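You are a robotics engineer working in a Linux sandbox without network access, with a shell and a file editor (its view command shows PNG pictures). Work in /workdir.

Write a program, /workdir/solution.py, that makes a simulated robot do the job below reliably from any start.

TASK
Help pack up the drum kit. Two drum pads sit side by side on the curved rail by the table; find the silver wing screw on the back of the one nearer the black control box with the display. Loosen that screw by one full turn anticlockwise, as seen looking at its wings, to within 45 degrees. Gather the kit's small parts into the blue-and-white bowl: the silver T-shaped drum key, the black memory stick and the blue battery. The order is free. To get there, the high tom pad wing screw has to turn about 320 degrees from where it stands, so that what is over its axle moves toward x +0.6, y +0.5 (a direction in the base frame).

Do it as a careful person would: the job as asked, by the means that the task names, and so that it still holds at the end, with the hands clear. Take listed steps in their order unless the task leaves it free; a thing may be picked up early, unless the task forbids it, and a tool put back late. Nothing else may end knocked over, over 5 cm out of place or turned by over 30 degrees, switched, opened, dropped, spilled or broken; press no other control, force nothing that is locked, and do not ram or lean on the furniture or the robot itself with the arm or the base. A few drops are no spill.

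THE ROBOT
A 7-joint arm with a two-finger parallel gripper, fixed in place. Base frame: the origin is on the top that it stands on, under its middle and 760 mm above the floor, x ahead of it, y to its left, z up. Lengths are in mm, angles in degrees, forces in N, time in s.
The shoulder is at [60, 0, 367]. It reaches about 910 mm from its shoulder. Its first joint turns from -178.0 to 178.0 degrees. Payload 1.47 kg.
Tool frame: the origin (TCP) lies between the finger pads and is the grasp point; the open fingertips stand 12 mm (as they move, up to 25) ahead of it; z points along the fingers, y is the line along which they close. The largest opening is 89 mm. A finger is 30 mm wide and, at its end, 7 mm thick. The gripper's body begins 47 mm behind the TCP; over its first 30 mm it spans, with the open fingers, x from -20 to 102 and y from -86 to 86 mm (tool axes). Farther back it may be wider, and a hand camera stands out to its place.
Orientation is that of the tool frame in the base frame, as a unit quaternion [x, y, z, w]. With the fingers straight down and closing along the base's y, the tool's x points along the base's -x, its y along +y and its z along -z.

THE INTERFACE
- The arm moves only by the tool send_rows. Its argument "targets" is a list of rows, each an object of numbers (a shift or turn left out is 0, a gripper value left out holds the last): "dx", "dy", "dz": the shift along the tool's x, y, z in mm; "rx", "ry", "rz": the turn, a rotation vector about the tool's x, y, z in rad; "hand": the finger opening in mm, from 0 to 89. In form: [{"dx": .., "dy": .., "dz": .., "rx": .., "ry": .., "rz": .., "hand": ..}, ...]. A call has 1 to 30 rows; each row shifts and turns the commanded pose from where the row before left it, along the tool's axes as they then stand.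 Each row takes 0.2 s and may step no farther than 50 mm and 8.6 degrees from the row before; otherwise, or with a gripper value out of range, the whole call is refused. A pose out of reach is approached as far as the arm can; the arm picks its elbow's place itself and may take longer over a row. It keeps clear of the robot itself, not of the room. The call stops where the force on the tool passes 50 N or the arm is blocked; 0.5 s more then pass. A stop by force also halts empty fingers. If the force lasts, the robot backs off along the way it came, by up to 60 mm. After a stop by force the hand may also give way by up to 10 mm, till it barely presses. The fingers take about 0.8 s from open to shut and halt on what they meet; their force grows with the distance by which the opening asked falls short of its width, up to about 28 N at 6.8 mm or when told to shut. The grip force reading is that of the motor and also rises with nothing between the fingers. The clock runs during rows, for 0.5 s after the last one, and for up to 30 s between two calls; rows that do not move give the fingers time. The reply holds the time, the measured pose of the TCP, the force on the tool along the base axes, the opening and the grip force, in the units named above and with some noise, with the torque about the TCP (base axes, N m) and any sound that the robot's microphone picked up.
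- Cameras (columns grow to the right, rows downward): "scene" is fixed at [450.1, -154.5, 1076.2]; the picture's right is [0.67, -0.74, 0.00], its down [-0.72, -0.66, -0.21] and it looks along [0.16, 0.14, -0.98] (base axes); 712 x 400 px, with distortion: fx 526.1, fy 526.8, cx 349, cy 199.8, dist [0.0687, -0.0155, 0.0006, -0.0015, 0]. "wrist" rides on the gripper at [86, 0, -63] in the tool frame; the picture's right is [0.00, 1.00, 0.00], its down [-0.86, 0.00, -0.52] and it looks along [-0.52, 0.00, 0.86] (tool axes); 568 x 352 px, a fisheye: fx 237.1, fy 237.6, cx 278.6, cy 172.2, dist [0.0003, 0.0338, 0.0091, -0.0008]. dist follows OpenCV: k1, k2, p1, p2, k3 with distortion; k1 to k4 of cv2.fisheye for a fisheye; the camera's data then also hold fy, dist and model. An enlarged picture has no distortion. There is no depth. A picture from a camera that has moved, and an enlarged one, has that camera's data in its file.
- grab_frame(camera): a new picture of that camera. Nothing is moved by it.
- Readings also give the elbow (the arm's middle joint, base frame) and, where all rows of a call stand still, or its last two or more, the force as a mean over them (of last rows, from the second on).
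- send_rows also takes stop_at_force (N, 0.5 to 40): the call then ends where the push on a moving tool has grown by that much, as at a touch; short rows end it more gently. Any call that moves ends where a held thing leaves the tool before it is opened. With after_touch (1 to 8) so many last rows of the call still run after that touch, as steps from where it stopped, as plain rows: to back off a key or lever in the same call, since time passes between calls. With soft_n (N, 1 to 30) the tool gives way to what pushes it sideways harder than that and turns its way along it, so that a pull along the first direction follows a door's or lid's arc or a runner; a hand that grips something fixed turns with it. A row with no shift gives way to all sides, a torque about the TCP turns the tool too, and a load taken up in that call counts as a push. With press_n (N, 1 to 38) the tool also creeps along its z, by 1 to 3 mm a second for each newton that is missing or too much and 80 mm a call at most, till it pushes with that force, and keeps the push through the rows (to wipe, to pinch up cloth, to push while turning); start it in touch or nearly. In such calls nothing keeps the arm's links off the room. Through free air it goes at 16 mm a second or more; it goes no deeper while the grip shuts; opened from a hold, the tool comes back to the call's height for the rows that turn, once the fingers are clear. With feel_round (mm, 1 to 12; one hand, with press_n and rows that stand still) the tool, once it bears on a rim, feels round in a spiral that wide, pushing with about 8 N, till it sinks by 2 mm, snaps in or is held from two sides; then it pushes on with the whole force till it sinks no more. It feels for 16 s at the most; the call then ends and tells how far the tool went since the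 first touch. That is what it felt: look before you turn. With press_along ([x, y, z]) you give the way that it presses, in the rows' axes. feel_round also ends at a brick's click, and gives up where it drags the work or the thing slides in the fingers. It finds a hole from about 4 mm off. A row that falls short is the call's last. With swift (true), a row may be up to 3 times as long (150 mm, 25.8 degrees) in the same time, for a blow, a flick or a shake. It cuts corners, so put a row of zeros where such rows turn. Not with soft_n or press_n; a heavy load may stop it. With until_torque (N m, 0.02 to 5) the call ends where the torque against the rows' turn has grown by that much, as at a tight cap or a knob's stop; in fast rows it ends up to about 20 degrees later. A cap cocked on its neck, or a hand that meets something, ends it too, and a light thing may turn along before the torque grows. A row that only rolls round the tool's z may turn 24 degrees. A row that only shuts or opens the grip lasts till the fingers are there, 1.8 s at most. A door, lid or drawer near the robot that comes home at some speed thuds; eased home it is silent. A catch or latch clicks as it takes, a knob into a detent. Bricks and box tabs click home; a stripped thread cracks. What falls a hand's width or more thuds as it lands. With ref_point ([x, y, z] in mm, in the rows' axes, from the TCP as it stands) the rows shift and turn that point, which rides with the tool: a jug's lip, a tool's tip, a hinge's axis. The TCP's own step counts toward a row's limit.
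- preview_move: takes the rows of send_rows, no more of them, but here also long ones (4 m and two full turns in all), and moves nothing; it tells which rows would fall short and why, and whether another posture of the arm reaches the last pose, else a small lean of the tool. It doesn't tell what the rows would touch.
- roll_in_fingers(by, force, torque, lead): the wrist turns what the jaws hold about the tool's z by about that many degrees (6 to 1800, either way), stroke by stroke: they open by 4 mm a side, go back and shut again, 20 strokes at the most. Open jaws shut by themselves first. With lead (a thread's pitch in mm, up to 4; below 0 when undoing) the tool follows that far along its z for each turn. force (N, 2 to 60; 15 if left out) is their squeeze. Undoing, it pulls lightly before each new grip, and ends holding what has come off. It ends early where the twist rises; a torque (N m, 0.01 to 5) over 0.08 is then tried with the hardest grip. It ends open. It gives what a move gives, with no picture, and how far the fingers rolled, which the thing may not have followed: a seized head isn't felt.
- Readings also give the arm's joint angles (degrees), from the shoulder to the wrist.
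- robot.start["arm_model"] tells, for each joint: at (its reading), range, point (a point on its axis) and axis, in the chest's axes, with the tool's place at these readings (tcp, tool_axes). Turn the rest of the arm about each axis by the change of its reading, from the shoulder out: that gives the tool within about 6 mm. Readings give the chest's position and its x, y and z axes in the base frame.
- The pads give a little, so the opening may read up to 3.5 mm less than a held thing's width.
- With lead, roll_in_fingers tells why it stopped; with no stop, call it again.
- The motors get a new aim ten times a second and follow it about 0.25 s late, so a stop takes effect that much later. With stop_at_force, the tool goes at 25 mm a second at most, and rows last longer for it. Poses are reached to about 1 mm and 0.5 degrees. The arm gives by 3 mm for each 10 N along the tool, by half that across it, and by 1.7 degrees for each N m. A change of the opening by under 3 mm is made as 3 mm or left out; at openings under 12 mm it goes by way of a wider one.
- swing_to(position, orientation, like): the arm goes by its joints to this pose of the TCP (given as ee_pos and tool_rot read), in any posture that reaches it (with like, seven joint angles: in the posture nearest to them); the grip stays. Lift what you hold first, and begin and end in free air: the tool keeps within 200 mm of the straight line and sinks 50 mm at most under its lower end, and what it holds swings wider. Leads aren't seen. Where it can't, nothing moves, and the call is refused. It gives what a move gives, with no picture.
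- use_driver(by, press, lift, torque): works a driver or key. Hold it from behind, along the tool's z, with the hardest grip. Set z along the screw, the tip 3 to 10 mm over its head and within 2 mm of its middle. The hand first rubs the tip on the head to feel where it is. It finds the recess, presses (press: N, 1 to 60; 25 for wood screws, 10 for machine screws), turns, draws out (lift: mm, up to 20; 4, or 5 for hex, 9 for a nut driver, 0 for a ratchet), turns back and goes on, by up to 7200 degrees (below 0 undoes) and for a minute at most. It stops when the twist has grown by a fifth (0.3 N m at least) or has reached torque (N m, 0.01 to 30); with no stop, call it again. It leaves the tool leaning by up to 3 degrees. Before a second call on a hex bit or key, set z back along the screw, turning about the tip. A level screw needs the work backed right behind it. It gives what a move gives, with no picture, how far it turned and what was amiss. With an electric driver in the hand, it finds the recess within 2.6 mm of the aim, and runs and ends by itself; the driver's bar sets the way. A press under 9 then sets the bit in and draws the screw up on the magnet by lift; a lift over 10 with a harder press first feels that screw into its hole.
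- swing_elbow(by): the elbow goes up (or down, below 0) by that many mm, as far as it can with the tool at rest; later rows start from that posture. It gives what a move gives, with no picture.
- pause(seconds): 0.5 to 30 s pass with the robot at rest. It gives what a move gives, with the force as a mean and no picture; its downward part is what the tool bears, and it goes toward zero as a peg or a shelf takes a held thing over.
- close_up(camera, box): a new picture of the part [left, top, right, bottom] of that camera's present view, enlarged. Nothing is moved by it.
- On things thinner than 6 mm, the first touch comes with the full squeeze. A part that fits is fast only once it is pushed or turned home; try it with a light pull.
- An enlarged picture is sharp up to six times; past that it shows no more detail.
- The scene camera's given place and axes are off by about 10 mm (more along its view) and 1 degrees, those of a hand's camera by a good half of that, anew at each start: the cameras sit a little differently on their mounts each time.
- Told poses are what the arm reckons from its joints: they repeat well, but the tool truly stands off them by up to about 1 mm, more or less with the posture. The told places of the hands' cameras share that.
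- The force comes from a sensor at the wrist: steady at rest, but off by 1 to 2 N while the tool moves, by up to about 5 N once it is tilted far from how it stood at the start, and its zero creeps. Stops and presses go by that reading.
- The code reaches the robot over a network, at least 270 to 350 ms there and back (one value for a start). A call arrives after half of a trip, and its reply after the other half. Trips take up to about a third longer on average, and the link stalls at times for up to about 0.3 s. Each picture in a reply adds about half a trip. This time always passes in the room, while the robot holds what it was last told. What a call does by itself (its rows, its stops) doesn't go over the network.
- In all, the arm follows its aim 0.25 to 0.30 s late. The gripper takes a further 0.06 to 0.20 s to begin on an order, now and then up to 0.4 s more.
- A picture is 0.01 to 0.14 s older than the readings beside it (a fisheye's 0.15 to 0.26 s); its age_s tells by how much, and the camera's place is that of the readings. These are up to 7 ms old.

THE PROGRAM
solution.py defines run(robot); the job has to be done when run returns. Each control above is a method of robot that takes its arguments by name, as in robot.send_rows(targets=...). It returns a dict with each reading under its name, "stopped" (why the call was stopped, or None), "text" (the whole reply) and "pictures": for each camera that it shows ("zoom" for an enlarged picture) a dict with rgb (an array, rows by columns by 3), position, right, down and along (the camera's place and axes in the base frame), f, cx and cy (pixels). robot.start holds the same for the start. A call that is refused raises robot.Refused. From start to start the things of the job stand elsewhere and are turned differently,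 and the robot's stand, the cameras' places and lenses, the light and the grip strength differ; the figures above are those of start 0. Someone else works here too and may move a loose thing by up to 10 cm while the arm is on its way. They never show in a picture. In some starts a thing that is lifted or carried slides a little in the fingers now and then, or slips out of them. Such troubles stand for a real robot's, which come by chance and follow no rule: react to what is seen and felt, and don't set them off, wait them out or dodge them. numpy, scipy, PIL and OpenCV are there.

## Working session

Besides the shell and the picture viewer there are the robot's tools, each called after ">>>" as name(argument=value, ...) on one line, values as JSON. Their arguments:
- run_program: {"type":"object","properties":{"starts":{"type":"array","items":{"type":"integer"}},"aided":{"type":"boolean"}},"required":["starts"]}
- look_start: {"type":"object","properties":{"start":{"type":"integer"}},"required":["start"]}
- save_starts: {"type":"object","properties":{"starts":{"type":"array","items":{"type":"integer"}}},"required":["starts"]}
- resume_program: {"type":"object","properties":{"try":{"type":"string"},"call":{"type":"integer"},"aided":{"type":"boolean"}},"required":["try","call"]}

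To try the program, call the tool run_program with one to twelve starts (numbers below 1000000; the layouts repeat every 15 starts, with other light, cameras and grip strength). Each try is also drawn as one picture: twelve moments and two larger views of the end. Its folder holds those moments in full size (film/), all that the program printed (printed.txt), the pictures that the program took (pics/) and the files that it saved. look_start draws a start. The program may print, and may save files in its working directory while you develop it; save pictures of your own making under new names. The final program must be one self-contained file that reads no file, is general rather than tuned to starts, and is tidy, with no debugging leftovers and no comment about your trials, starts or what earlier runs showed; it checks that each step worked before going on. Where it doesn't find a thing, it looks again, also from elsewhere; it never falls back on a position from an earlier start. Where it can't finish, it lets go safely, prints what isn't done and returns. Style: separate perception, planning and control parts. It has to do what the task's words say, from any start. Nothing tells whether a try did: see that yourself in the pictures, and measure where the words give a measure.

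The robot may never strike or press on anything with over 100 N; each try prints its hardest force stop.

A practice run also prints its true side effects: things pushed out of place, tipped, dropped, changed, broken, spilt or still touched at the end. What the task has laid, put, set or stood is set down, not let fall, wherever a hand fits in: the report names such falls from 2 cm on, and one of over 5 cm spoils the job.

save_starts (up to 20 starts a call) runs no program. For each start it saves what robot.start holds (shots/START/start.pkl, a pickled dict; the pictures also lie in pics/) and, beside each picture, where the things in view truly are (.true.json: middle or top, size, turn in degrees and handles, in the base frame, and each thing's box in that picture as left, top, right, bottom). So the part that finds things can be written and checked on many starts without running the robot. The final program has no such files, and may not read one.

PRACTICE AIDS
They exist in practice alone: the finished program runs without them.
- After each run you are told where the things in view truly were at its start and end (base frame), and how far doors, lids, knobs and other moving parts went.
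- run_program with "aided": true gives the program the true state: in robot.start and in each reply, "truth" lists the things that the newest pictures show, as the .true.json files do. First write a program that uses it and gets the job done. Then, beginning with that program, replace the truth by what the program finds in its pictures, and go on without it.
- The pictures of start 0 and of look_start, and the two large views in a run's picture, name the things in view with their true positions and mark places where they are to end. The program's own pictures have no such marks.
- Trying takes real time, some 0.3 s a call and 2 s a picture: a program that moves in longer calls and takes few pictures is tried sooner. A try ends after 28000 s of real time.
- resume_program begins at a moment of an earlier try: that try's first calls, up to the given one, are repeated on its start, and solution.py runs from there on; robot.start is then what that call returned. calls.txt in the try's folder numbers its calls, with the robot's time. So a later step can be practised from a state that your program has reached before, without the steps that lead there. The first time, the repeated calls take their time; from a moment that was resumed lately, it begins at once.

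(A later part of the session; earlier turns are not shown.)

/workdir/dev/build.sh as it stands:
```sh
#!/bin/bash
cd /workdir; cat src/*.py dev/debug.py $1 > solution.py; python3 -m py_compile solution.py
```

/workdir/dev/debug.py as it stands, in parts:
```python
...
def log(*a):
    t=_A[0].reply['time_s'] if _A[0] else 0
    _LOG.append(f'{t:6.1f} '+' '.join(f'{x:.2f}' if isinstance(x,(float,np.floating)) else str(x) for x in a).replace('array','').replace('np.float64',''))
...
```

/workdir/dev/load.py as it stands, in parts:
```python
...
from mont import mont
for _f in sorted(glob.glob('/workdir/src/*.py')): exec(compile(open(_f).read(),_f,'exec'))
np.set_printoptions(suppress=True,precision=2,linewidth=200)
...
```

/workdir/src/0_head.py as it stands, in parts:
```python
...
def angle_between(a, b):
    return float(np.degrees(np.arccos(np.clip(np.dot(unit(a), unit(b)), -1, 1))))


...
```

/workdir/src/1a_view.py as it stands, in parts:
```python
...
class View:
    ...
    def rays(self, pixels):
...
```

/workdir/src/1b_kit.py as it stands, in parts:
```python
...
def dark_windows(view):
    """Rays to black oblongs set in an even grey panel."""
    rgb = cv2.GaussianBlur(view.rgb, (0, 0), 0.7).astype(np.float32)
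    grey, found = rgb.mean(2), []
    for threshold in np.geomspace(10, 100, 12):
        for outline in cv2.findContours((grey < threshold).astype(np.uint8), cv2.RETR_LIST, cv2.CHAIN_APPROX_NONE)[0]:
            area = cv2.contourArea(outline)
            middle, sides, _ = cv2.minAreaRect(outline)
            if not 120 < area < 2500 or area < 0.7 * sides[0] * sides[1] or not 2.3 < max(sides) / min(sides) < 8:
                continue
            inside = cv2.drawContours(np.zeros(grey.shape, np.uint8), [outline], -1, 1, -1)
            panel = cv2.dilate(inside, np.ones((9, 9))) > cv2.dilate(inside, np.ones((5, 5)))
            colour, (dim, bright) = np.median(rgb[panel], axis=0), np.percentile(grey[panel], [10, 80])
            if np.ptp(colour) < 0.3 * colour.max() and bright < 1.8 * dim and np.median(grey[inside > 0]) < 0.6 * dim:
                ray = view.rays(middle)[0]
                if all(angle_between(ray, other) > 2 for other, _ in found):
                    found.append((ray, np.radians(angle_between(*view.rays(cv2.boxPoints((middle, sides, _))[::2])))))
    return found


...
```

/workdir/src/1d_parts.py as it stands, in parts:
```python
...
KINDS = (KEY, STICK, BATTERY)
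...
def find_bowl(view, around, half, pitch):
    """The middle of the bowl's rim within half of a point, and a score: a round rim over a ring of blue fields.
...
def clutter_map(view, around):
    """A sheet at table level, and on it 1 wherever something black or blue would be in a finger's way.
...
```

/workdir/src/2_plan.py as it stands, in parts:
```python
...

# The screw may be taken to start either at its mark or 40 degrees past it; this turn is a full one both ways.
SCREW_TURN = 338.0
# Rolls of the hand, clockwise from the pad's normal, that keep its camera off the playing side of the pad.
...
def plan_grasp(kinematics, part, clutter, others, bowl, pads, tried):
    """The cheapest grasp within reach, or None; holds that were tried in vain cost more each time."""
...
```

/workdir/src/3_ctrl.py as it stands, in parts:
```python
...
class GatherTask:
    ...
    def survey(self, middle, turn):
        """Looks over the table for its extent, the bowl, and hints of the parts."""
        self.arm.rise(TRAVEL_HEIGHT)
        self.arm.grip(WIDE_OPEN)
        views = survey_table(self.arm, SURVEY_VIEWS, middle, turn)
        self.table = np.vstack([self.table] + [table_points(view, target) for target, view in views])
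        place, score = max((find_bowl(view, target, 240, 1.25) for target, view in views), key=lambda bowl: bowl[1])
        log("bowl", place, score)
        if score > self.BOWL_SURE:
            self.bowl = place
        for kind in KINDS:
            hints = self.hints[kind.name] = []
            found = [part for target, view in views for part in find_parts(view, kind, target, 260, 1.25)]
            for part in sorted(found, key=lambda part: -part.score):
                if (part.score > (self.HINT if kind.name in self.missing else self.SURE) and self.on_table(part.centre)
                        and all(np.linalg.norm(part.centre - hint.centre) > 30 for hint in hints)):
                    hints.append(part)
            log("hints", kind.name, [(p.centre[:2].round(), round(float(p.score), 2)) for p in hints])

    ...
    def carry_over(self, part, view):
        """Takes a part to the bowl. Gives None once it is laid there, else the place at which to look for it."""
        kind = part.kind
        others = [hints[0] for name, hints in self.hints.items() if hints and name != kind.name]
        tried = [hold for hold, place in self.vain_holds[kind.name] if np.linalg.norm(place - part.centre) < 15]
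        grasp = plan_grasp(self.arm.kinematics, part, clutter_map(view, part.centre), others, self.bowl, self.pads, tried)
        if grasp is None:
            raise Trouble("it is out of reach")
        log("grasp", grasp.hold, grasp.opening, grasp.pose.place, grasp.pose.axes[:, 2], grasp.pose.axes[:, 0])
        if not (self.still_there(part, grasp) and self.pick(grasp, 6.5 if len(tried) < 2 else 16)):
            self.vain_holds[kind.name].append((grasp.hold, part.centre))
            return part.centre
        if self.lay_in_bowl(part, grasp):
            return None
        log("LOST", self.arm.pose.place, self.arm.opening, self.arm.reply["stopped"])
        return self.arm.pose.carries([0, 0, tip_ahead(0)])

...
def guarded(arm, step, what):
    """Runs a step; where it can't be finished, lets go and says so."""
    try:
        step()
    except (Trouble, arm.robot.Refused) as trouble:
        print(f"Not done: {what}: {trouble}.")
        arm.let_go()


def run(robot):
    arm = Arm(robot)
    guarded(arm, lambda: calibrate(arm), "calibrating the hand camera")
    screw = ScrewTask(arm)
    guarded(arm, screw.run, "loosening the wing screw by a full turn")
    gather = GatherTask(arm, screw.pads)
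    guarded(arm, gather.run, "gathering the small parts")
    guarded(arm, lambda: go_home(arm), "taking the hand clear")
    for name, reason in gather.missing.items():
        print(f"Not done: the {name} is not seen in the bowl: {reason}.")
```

```bash
cd /workdir && grep -h "SOUND\|LOST\|TROUBLE\|STOPPED\|REFUSED\|touched\|tri \|mount\|stroke\|fmax\|set down\|rough" runs/009*/log.txt | cut -c1-170; cat runs/009*/printed.txt | head
```

```text
  25.5 mount [ -1.64  -2.51 -12.09  -0.23   0.71   1.04] 1.08
  47.5 rough [ 769.96 -230.39  163.81] -65.39 0.47
  66.8    tri -0.53 0.07 [(0.47), (0.37), (0.4)] [ 0.    0.07 -0.3 ]
  81.1 touched True [ 768.89 -222.18  165.9 ] [-0.9  0.1  0.1]
 102.9 stroke 112.68 78.00 34.41 seen [ 0.42  0.82 -0.49] 78.85 0.42 33.83
 146.2 stroke 258.85 78.00 180.57 seen [ 0.17  0.59 -0.46] 78.59 0.41 214.09
 183.6 stroke 258.59 134.68 123.74 seen [ 0.54  0.43 -0.03] -44.18 0.37 336.86
 262.6 set down at 9.08 [-0.5  0.3  0.2] 10.60
 313.7 set down at 14.52 [-0.5 -0.2  0.7] 18.50
 362.1 set down at 14.07 [-0.2  0.1 -0.2] 14.50
 409.9 fmax 4.97 cpu 51.16
  25.6 mount [ 1.89  8.24 -1.31 -0.05 -0.12  0.23] 0.97
  49.6 rough [ 768.08 -275.5   164.96] -66.09 0.41
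  68.2    tri 0.02 0.15 [(0.47), (0.33), (0.36)] [0.   0.14 0.1 ]
  82.2 touched True [ 767.84 -273.58  165.75] [-0.9  0.6  0.6]
 103.5 stroke 112.27 78.00 34.13 seen [ 0.09  0.21 -0.13] 77.95 0.38 34.32
 143.6 stroke 257.95 78.00 180.09 seen [ 0.09 -0.07  0.13] 77.88 0.38 214.40
 179.5 stroke 257.88 134.27 123.88 seen [-0.19 -0.08 -0.07] -45.92 0.29 338.19
 257.7 set down at 8.15 [-0.6 -0.3 -0.2] 10.60
 308.6 set down at 15.98 [-0.3 -0.6  0.9] 18.50
 354.6 set down at 14.72 [-0.4 -0.9  1.1] 14.50
 401.0 fmax 4.16 cpu 50.09
  25.8 mount [-0.26 -0.5   0.71 -0.41  0.16 -0.61] 0.98
  48.2 rough [ 717.06 -226.66  164.22] -66.13 0.41
  67.0    tri 0.04 0.10 [(0.44), (0.32), (0.37)] [0.   0.15 0.26]
  81.0 touched True [ 717.25 -223.92  165.33] [0.  0.2 0.3]
 102.4 stroke 112.41 78.00 34.59 seen [-0.11  0.22 -0.29] 78.09 0.35 34.32
 144.4 stroke 258.09 78.00 180.05 seen [-0.13  0.28 -0.37] 78.10 0.36 214.31
 180.7 stroke 258.10 134.41 124.02 seen [ 0.06 -0.07  0.11] -45.89 0.29 338.30
 295.9 set down at 10.45 [ 0.1 -0.3 -0.8] 10.40
 345.2 set down at 14.77 [ 0.1 -0.2  0.3] 17.90
 391.2 set down at 14.79 [ 0.1 -0.2 -0.2] 14.40
 437.4 fmax 4.01 cpu 56.18
  28.0 mount [ 3.19 -1.97 -0.16 -0.34  0.29 -0.76] 0.97
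  50.7 rough [ 717.55 -225.03  165.39] -66.20 0.39
  70.2    tri -0.18 0.08 [(0.43), (0.32), (0.37)] [ 0.    0.24 -0.02]
  84.5 touched True [ 717.16 -224.33  165.96] [-0.2 -0.3 -0.3]
 106.7 stroke 112.17 78.00 34.04 seen [-0.35 -0.29  0.02] 78.18 0.35 33.99
 149.7 stroke 258.18 78.00 179.90 seen [-0.39 -0.43  0.12] 78.14 0.36 214.03
 186.6 stroke 258.14 134.17 123.96 seen [-0.41  0.11 -0.41] -45.44 0.30 337.61
 304.7 set down at 8.38 [ 0.3  0.2 -0.1] 10.40
 357.0 set down at 14.87 [0.8 0.1 0.5] 18.00
 405.3 set down at 14.98 [1.1 0.2 0.7] 14.40
 452.8 fmax 3.80 cpu 55.80
  27.1 mount [-7.48  4.35  0.55  0.29 -0.98 -0.66] 1.02
  51.4 rough [ 767.02 -275.86  165.53] -65.64 0.44
  71.1    tri -0.17 0.16 [(0.48), (0.36), (0.36)] [ 0.    0.01 -0.22]
  85.5 touched True [ 766.56 -275.24  165.71] [-0.7  0.   0.1]
 107.4 stroke 112.48 78.00 34.09 seen [-0.15  0.11 -0.21] 78.27 0.42 34.22
 151.7 stroke 258.27 78.00 180.20 seen [-0.26 -0.04 -0.15] 78.01 0.42 214.47
 189.6 stroke 258.01 134.48 123.58 seen [-0.1   0.08 -0.15] -45.86 0.32 338.34
 271.3 set down at 9.78 [ 0.7 -0.4  0.5] 10.30
 323.6 set down at 15.37 [-0.1 -0.4  0.7] 18.50
 372.5 set down at 14.97 [ 0.3 -0.2  0.2] 14.30
 420.3 fmax 3.62 cpu 49.88
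  24.9 mount [-1.27 -5.55 -1.87  0.35  0.48 -0.02] 0.93
  46.8 rough [ 767.04 -226.11  164.91] -65.78 0.41
  65.1    tri 0.28 0.10 [(0.43), (0.33), (0.37)] [ 0.    0.29 -0.02]
  78.8 touched True [ 767.02 -225.32  165.88] [-0.2  0.   0.7]
  99.8 stroke 112.74 78.00 34.97 seen [-0.25 -0.36  0.16] 77.67 0.36 35.07
 138.3 stroke 257.67 78.00 179.62 seen [-0.41 -0.28 -0.03] 78.20 0.37 214.53
 173.9 stroke 258.20 134.74 123.10 seen [-0.41 -0.18 -0.12] -45.19 0.32 337.93
 254.9 set down at 12.28 [ 0.  -0.2 -0.1] 10.50
 303.8 set down at 16.19 [ 0.2 -0.1  1. ] 18.40
 382.8 set down at 14.44 [ 0.1 -0.3  0.8] 13.90
 429.5 fmax 4.44 cpu 54.61
  27.3 mount [-2.05  1.17 -2.91 -0.04  0.36  0.04] 1.03
  49.0 rough [ 716.93 -225.72  165.41] -66.12 0.41
  68.5    tri -0.18 0.17 [(0.46), (0.39), (0.4)] [ 0.   -0.16 -0.01]
  83.0 touched True [ 716.67 -224.74  165.92] [-1.3 -0.6  4.4]
 106.7 stroke 111.85 78.00 34.15 seen [-0.11  0.04 -0.12] 77.83 0.42 34.02
 149.1 stroke 257.83 78.00 179.33 seen [-0.15 -0.01 -0.1 ] 78.35 0.41 213.50
 186.2 stroke 258.35 133.85 124.55 seen [-0.14  0.04 -0.14] -45.94 0.36 337.79
 267.0 set down at 8.10 [ 0.  -0.1 -0.1] 10.40
 317.2 set down at 14.93 [ 0.3 -0.3  0.6] 17.90
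 365.4 set down at 14.91 [ 0.5 -0.3  0.6] 14.40
 413.3 fmax 5.91 cpu 49.99
  27.7 mount [ 0.75  3.89  0.64  0.53  0.16 -0.21] 1.05
  52.0 rough [ 767.39 -229.8   164.75] -65.86 0.45
  72.8    tri -0.75 0.10 [(0.46), (0.4), (0.42)] [ 0.   -0.37 -0.  ]
  87.2 touched True [ 766.71 -224.91  166.27] [-2.8 -1.3 -0.5]
 109.4 stroke 112.15 78.00 34.04 seen [-0.04  0.71 -0.71] 78.57 0.42 33.58
 152.8 stroke 258.57 78.00 180.65 seen [-0.06  0.5  -0.51] 78.47 0.43 213.67
 190.0 stroke 258.47 134.15 124.47 seen [ 0.31  0.7  -0.43] -45.75 0.37 337.90
 270.8 set down at 9.38 [0.  0.5 0.3] 10.50
 321.9 set down at 15.83 [-0.1 -0.2  0.5] 18.50
 369.8 set down at 15.11 [-0.3  0.2  0.1] 14.50
 417.6 fmax 4.62 cpu 50.89
```

View /workdir/runs/009_start1022/film.png

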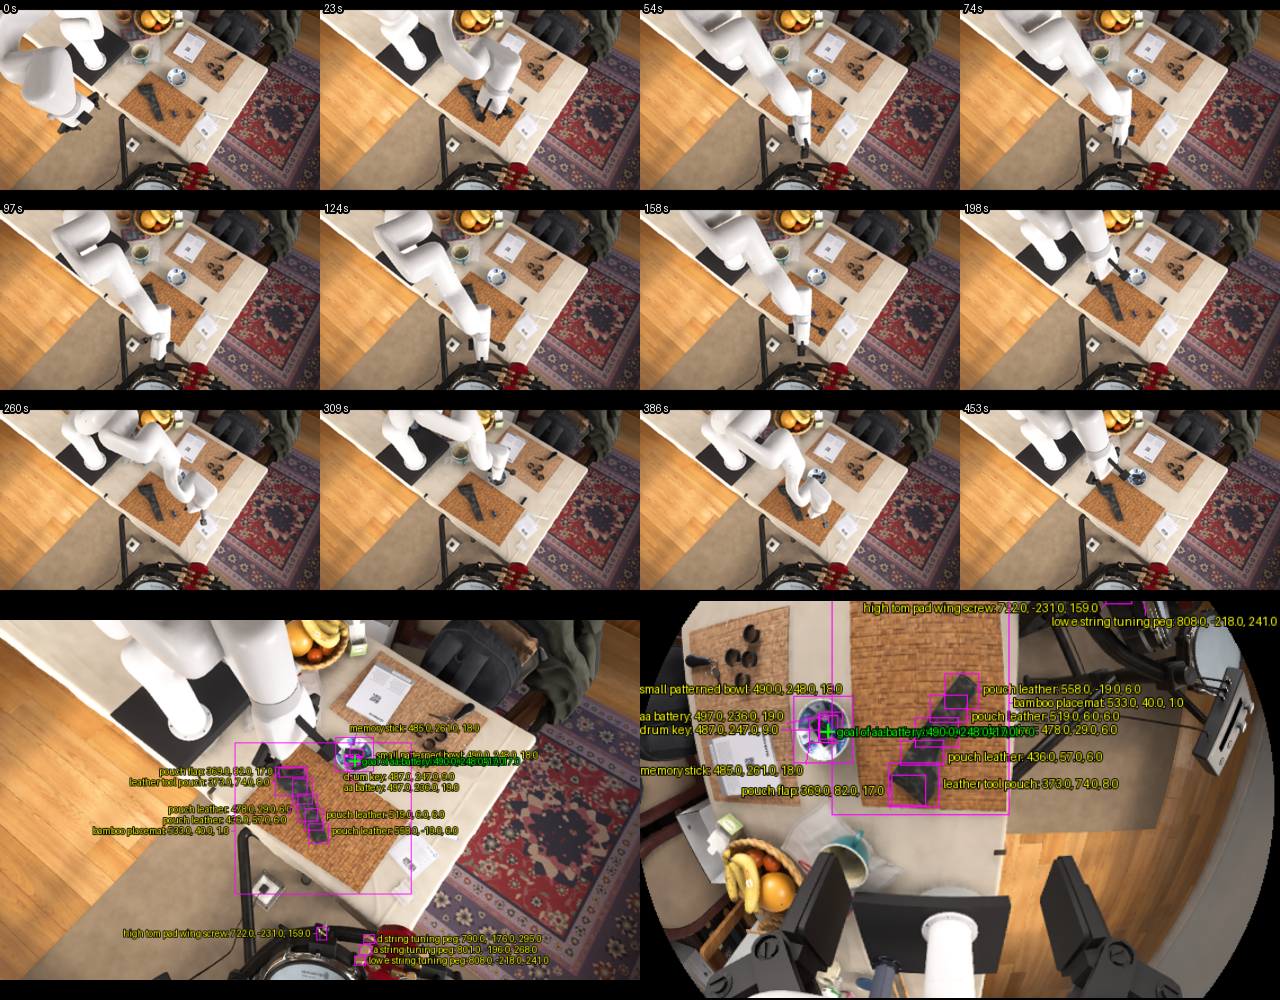

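```bash
cd /workdir && python3 - <<'EOF'
import re
p='src/2_plan.py'; s=open(p).read()
s=s.replace("""# The screw may be taken to start either at its mark or 40 degrees past it; this turn is a full one both ways.
SCREW_TURN = 338.0""","""# Between the task's two measures: a full turn to within 45 degrees, and about 320 degrees from where the screw stands.
SCREW_TURN = 338.0""")
open(p,'w').write(s)
p='src/3_ctrl.py'; s=open(p).read()
s=s.replace("""        place, score = max((find_bowl(view, target, 240, 1.25) for target, view in views), key=lambda bowl: bowl[1])
""","""        bowls = [find_bowl(view, target, 240, 1.25) for target, view in views]
        place, score = max(bowls, key=lambda bowl: bowl[1], default=(None, 0.0))
""")
s=s.replace("""        grasp = plan_grasp(self.arm.kinematics, part, clutter_map(view, part.centre), others, self.bowl, self.pads, tried)
""","""        clutter = clutter_map(view, part.centre)
        grasp = plan_grasp(self.arm.kinematics, part, clutter, others, self.bowl, self.pads, tried)
""")
s=s.replace("""    except (Trouble, arm.robot.Refused) as trouble:
        print(f"Not done: {what}: {trouble}.")""","""    except (Trouble, arm.robot.Refused, ValueError, cv2.error) as trouble:
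        print(f"Not done: {what}: {trouble}.")""")
s=s.replace("""    for name, reason in gather.missing.items():
        print(f"Not done: the {name} is not seen in the bowl: {reason}.")""","""    print(f"The wing screw was loosened by {screw.loosened:.0f} degrees.")
    for kind in KINDS:
        reason = gather.missing.get(kind.name)
        print(f"Not done: the {kind.name} is not seen in the bowl: {reason}." if reason
              else f"The {kind.name} lies in the bowl.")""")
open(p,'w').write(s)
p='src/1b_kit.py'; s=open(p).read()
s=s.replace("""            middle, sides, _ = cv2.minAreaRect(outline)
""","""            oblong = middle, sides, _ = cv2.minAreaRect(outline)
""").replace("""                    found.append((ray, np.radians(angle_between(*view.rays(cv2.boxPoints((middle, sides, _))[::2])))))""","""                    found.append((ray, np.radians(angle_between(*view.rays(cv2.boxPoints(oblong)[::2])))))""").replace('''    """Rays to black oblongs set in an even grey panel."""''','''    """Black oblongs set in an even grey panel, as (ray through the middle, radians across the diagonal)."""''')
open(p,'w').write(s)
EOF
cat > dev/final.py <<'EOF'
import glob,re,ast
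s=''.join(open(f).read() for f in sorted(glob.glob('/workdir/src/*.py')))
s=''.join(l for l in s.splitlines(True) if not re.match(r'\s*log\(',l))
s=re.sub(r'\n+(# ====+\n# \w+\n# ====+)\n+',r'\n\n\n\1\n\n',s)
s=re.sub(r'([^\n])\n\n(# ---- )',lambda m:m.group(1)+'\n\n\n'+m.group(2) if m.group(1)!='=' else m.group(0),s)
s=s.rstrip('\n')+'\n'
ast.parse(s)
assert 'log(' not in s.replace('np.log(','')
open('/workdir/dev/final_solution.py','w').write(s)
print(len(s.splitlines()),'lines; long:',[i+1 for i,l in enumerate(s.splitlines()) if len(l)>120])
EOF
python3 dev/final.py; python3 -m pyflakes dev/final_solution.py 2>&1 | head; python3 -m pycodestyle --max-line-length=120 dev/final_solution.py 2>&1 | head; bash dev/build.sh; grep -h "spot\|hover\|in bowl\|over bowl\|level\|gripped" runs/009_start102[124]/log.txt | cut -c1-200
```

```text
1411 lines; long: []
python3.13: No module named pyflakes
python3.13: No module named pycodestyle
 227.4 spot drum key [(([496.5, 135.5]), 42, 0.58), (([387.7,  95.4]), 231, 0.23), (([585.3, 182.6]), 271, 0.23)]
 227.4 grasp Hold(spot=(9, 0), closing=90, width=10, cost=0.0) 26 [503.2  141.49  25.  ] [ 0.  0. -1.] [0.75 0.67 0.  ]
 234.1 hover [(([0.4, 0.2]), 0, 0.56), (([-24.3, -21.9]), 180, 0.21)]
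 243.6 level 2.60 True [0.2 0.1 0.1] [9.5, 35.4, 6.8, 127.0, -12.7, 18.1, -14.7]
 247.6 gripped 0.00 19.30 [ 0.1  0.  -0.1]
 258.7 spot drum key [(([550.3, 127.4]), 65, 0.57), (([387.9,  95.6]), 231, 0.23), (([585.5, 182.8]), 272, 0.22), (([536. ,  97.4]), 244, 0.22)]
 264.5 spot drum key [(([550.2, 127.4]), 66, 0.58), (([536.5,  97.1]), 245, 0.22), (([586.8, 182.6]), 271, 0.18)]
 264.5 grasp Hold(spot=(9, 0), closing=90, width=10, cost=0.0) 26 [553.84 135.6   25.  ] [ 0.  0. -1.] [0.41 0.91 0.  ]
 271.8 hover [(([0.6, 0.7]), 0, 0.54), (([-13.4, -29.6]), 179, 0.22)]
 281.1 level 2.60 True [ 0.  -0.3  0.4] [1.9, 41.2, 12.5, 115.6, -19.7, 25.3, -36.9]
 285.1 gripped 10.40 23.90 [ 0.   0.1 -0.3]
 290.2 over bowl [1. 0. 0.] 0.68 10.40
 309.3 in bowl drum key [(([564.7, 259.2]), 27, 0.48), (([538.4, 254.6]), 301, 0.24), (([536.2, 217.1]), 233, 0.2), (([575.8, 291.2]), 144, 0.16), (([566.1, 260.3]), 27, 0.41), (([540.9, 254.6]), 302,
 313.8 spot memory stick [(([710. , 232.2]), 89, 0.54)]
 313.8 grasp Hold(spot=(-9, 0), closing=90, width=18, cost=0.0) 34 [710.16 241.21  24.73] [ 0.  0. -1.] [0.02 1.   0.  ]
 320.9 hover [(([0. , 1.8]), -179, 0.67), (([-0. , 13.8]), -179, 0.26), (([ -0. , -21.6]), -179, 0.12)]
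 330.5 level -0.23 True [0.  0.  0.2] [12.8, 72.8, 14.8, 53.7, -17.3, 55.3, -61.9]
 334.5 gripped 17.90 24.00 [ 0.3  0.  -0.2]
 339.9 over bowl [0. 0. 0.] 0.66 17.90
 358.2 in bowl memory stick [(([556.6, 272.2]), 28, 0.3), (([549.9, 248.1]), 127, 0.14), (([557.6, 274.3]), 30, 0.29), (([552.3, 248. ]), 126, 0.12)]
 362.3 spot battery [(([524.4,  63.7]), -3, 0.69), (([498.8,  64.3]), -1, 0.14)]
 362.3 grasp Hold(spot=(0, 0), closing=90, width=14.4, cost=0.0) 30.40 [524.44  63.67  24.85] [ 0.  0. -1.] [ 1.   -0.05  0.  ]
 367.6 hover [(([-3.3,  0.3]), 0, 0.68), (([-25. ,   1.1]), 1, 0.27)]
 376.5 level 2.65 True [0.4 0.  0.4] [12.7, 35.5, -4.0, 126.3, 6.9, 18.4, 5.7]
 380.5 gripped 14.40 24.10 [ 0.2  0.  -0.3]
 385.9 over bowl [0. 0. 0.] 0.70 14.40
 404.3 in bowl battery [(([570.7, 248.3]), 28, 0.65), (([547.3, 226.2]), 53, 0.27), (([571.3, 249.4]), 29, 0.62), (([549.1, 228.4]), 53, 0.26), (([587.8, 300.8]), 145, 0.11)]
 234.4 spot drum key [(([697.3, 112. ]), 143, 0.62), (([697.9, 216.1]), 91, 0.28), (([722. , 216.6]), 90, 0.26), (([815. ,  76.9]), 78, 0.25)]
 234.4 grasp Hold(spot=(9, 0), closing=90, width=10, cost=0.0) 26 [690.12 117.44  25.  ] [ 0.  0. -1.] [ 0.79 -0.61  0.  ]
 241.4 hover [(([-0.2, -0.4]), 0, 0.58), (([ 26.4, -20.9]), 179, 0.21)]
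 250.9 level 2.90 True [0.4 0.1 0.7] [17.9, 59.0, -9.8, 79.1, 12.3, 42.6, 41.0]
 255.1 gripped 0.00 21.80 [0.7 0.2 0.3]
 266.1 spot drum key [(([644.7, 155. ]), 144, 0.59), (([697.5, 216. ]), 90, 0.29), (([721.6, 216.7]), 90, 0.27), (([814.6,  77.1]), 78, 0.25)]
 272.0 spot drum key [(([644.8, 155.2]), 145, 0.63), (([726.2, 237.2]), -1, 0.27), (([693.3, 237.4]), 180, 0.26), (([672. , 135.9]), 324, 0.26)]
 272.0 grasp Hold(spot=(9, 0), closing=90, width=10, cost=0.0) 26 [637.42 160.4   25.  ] [ 0.  0. -1.] [ 0.82 -0.58  0.  ]
 279.2 hover [(([ 0.3, -0.4]), -1, 0.61), (([ 27.6, -20.1]), 179, 0.24), (([-14.1,  24.7]), 126, 0.13), (([17.3, 25. ]), 127, 0.1)]
 289.0 level 2.60 True [0.7 0.2 0.4] [25.0, 52.3, -10.8, 92.6, 14.5, 36.4, 42.1]
 293.2 gripped 10.40 26.40 [0.5 0.3 0.3]
 298.9 over bowl [-1. -1.  0.] 0.68 10.40
 318.4 in bowl drum key [(([487., 246.]), 211, 0.44), (([517.5, 258.8]), 26, 0.22), (([461.4, 288.2]), 310, 0.18), (([488.8, 271. ]), 226, 0.16), (([487.2, 246. ]), 210, 0.39), (([518.3, 259. ]), 26, 
 324.0 spot memory stick [(([710.8, 231.4]), 89, 0.57)]
 324.0 grasp Hold(spot=(-9, 0), closing=90, width=18, cost=0.0) 34 [710.93 240.4   24.73] [ 0.  0. -1.] [0.02 1.   0.  ]
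 330.9 hover [(([-0.6,  2.4]), -179, 0.65), (([-0.2, 13.8]), -180, 0.23)]
 341.6 level 0.17 True [0.2 0.1 0.4] [12.9, 73.0, 14.7, 53.1, -17.1, 55.7, -61.8]
 345.9 gripped 18.00 27.10 [ 0.6 -0.1  0.2]
 351.6 over bowl [1. 1. 0.] 0.56 18.00
 371.0 in bowl memory stick [(([476. , 253.9]), 25, 0.27), (([497.2, 264.8]), 29, 0.16), (([485.9, 258.2]), 27, 0.34), (([508.9, 270.3]), 29, 0.13)]
 375.2 spot battery [(([621.3,  49.2]), 155, 0.71), (([601.8,  57.9]), 157, 0.28)]
 375.2 grasp Hold(spot=(0, 0), closing=90, width=14.4, cost=0.0) 30.40 [621.33  49.16  24.85] [ 0.  0. -1.] [ 0.9  -0.43  0.  ]
 380.8 hover [(([-3.4,  1. ]), 0, 0.68), (([-23. ,  10.1]), 1, 0.25)]
 390.2 level 2.55 True [0.7 0.1 0.6] [12.4, 46.9, -7.6, 102.9, 11.0, 31.2, 23.0]
 394.3 gripped 14.40 27.20 [ 0.8 -0.4 -0.1]
 400.0 over bowl [ 0. -1.  0.] 0.71 14.40
 418.8 in bowl battery [(([494.5, 234.3]), 26, 0.58), (([522.8, 286.7]), 145, 0.24), (([467.5, 218.6]), 35, 0.21), (([449.3, 270.1]), 52, 0.17), (([497.2, 236.2]), 26, 0.57), (([523.4, 284.8]), 147, 0
 221.5 spot drum key [(([769.9, 153.7]), 104, 0.64), (([744.1, 237.5]), 180, 0.27), (([772. , 218.1]), 90, 0.26), (([868. ,  77.9]), 78, 0.23)]
 221.5 grasp Hold(spot=(9, 0), closing=90, width=10, cost=0.0) 26 [766.3  162.08  26.33] [ 0.07  0.02 -1.  ] [ 0.24 -0.97  0.  ]
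 229.6 hover [(([-0.4, -0.7]), -1, 0.62), (([ 16.6, -24.4]), 76, 0.23), (([-5.7, 25.2]), 167, 0.19), (([28.9, 14.7]), 172, 0.19)]
 239.3 level 2.67 True [ 0.1 -0.4  1.2] [19.5, 79.1, -16.7, 42.0, 19.3, 56.8, 83.1]
 243.3 gripped 10.50 28.40 [ 0.4 -0.2  1. ]
 249.6 over bowl [1. 1. 0.] 0.60 10.50
 268.2 in bowl drum key [(([610.1, 255.7]), 207, 0.43), (([593.1, 224.4]), 235, 0.21), (([641.2, 268.8]), 26, 0.2), (([582.3, 277.4]), 153, 0.17), (([610.7, 256.4]), 208, 0.38), (([595.4, 226.6]), 236
 272.6 spot memory stick [(([760.8, 231.4]), 89, 0.57)]
 272.6 grasp Hold(spot=(-9, 0), closing=90, width=18, cost=0.0) 34 [758.05 240.42  27.83] [ 0.14 -0.   -0.99] [0.02 1.   0.  ]
 279.7 hover [(([-1.2,  2.1]), -179, 0.67), (([-1.2, 16.8]), -179, 0.31), (([ -1.3, -21.6]), -179, 0.13)]
 289.2 level -0.13 True [-0.6 -0.4  1.4] [14.6, 79.0, 12.5, 42.6, -18.0, 52.3, -62.8]
 293.1 gripped 18.40 27.40 [ 0.  -0.4  0.4]
 298.8 over bowl [0. 1. 0.] 0.63 18.40
 316.8 in bowl memory stick [(([607.5, 269.1]), 24, 0.36), (([609.2, 269.2]), 24, 0.35)]
 320.9 spot battery [(([673.9,  73.8]), 35, 0.71), (([691.4,  86.2]), 36, 0.27)]
 320.9 grasp Hold(spot=(0, 0), closing=90, width=14.4, cost=0.0) 30.40 [673.93  73.83  24.85] [ 0.  0. -1.] [0.82 0.57 0.  ]
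 326.3 hover [(([-2.6, -1.2]), 1, 0.66), (([-2.6, -1.2]), 1, 0.49)]
 335.3 level 2.65 True [0.2 0.  0.8] [1.4, 54.8, 6.5, 86.8, -8.0, 38.9, -23.2]
 339.3 gripped 0.00 22.20 [ 0.3 -0.3  0.3]
 349.8 spot battery [(([686.1, 147.1]), 63, 0.72), (([697.9, 169.9]), 63, 0.18)]
 354.1 spot battery [(([685.1, 144.7]), 63, 0.71), (([694.9, 163.6]), 62, 0.3)]
 354.1 grasp Hold(spot=(0, 0), closing=90, width=14.4, cost=0.0) 30.40 [685.13 144.71  24.85] [ 0.  0. -1.] [0.45 0.89 0.  ]
 359.8 hover [(([-1.7, -2.7]), 1, 0.62), (([ 9.7, 19.9]), 0, 0.23)]
 369.0 level 2.65 True [ 0.  -0.2  1.2] [5.2, 59.7, 10.7, 77.8, -13.5, 44.2, -42.7]
 372.9 gripped 14.30 27.60 [ 0.4 -0.1  0.5]
 377.6 over bowl [0. 0. 0.] 0.65 13.90
 396.1 in bowl battery [(([618.1, 242.7]), 22, 0.64), (([647.5, 255.4]), 25, 0.18), (([597. , 223.3]), 49, 0.12), (([619.9, 244.3]), 22, 0.6), (([649.2, 255.1]), 20, 0.19), (([600.4, 226.8]), 50, 0.14
```

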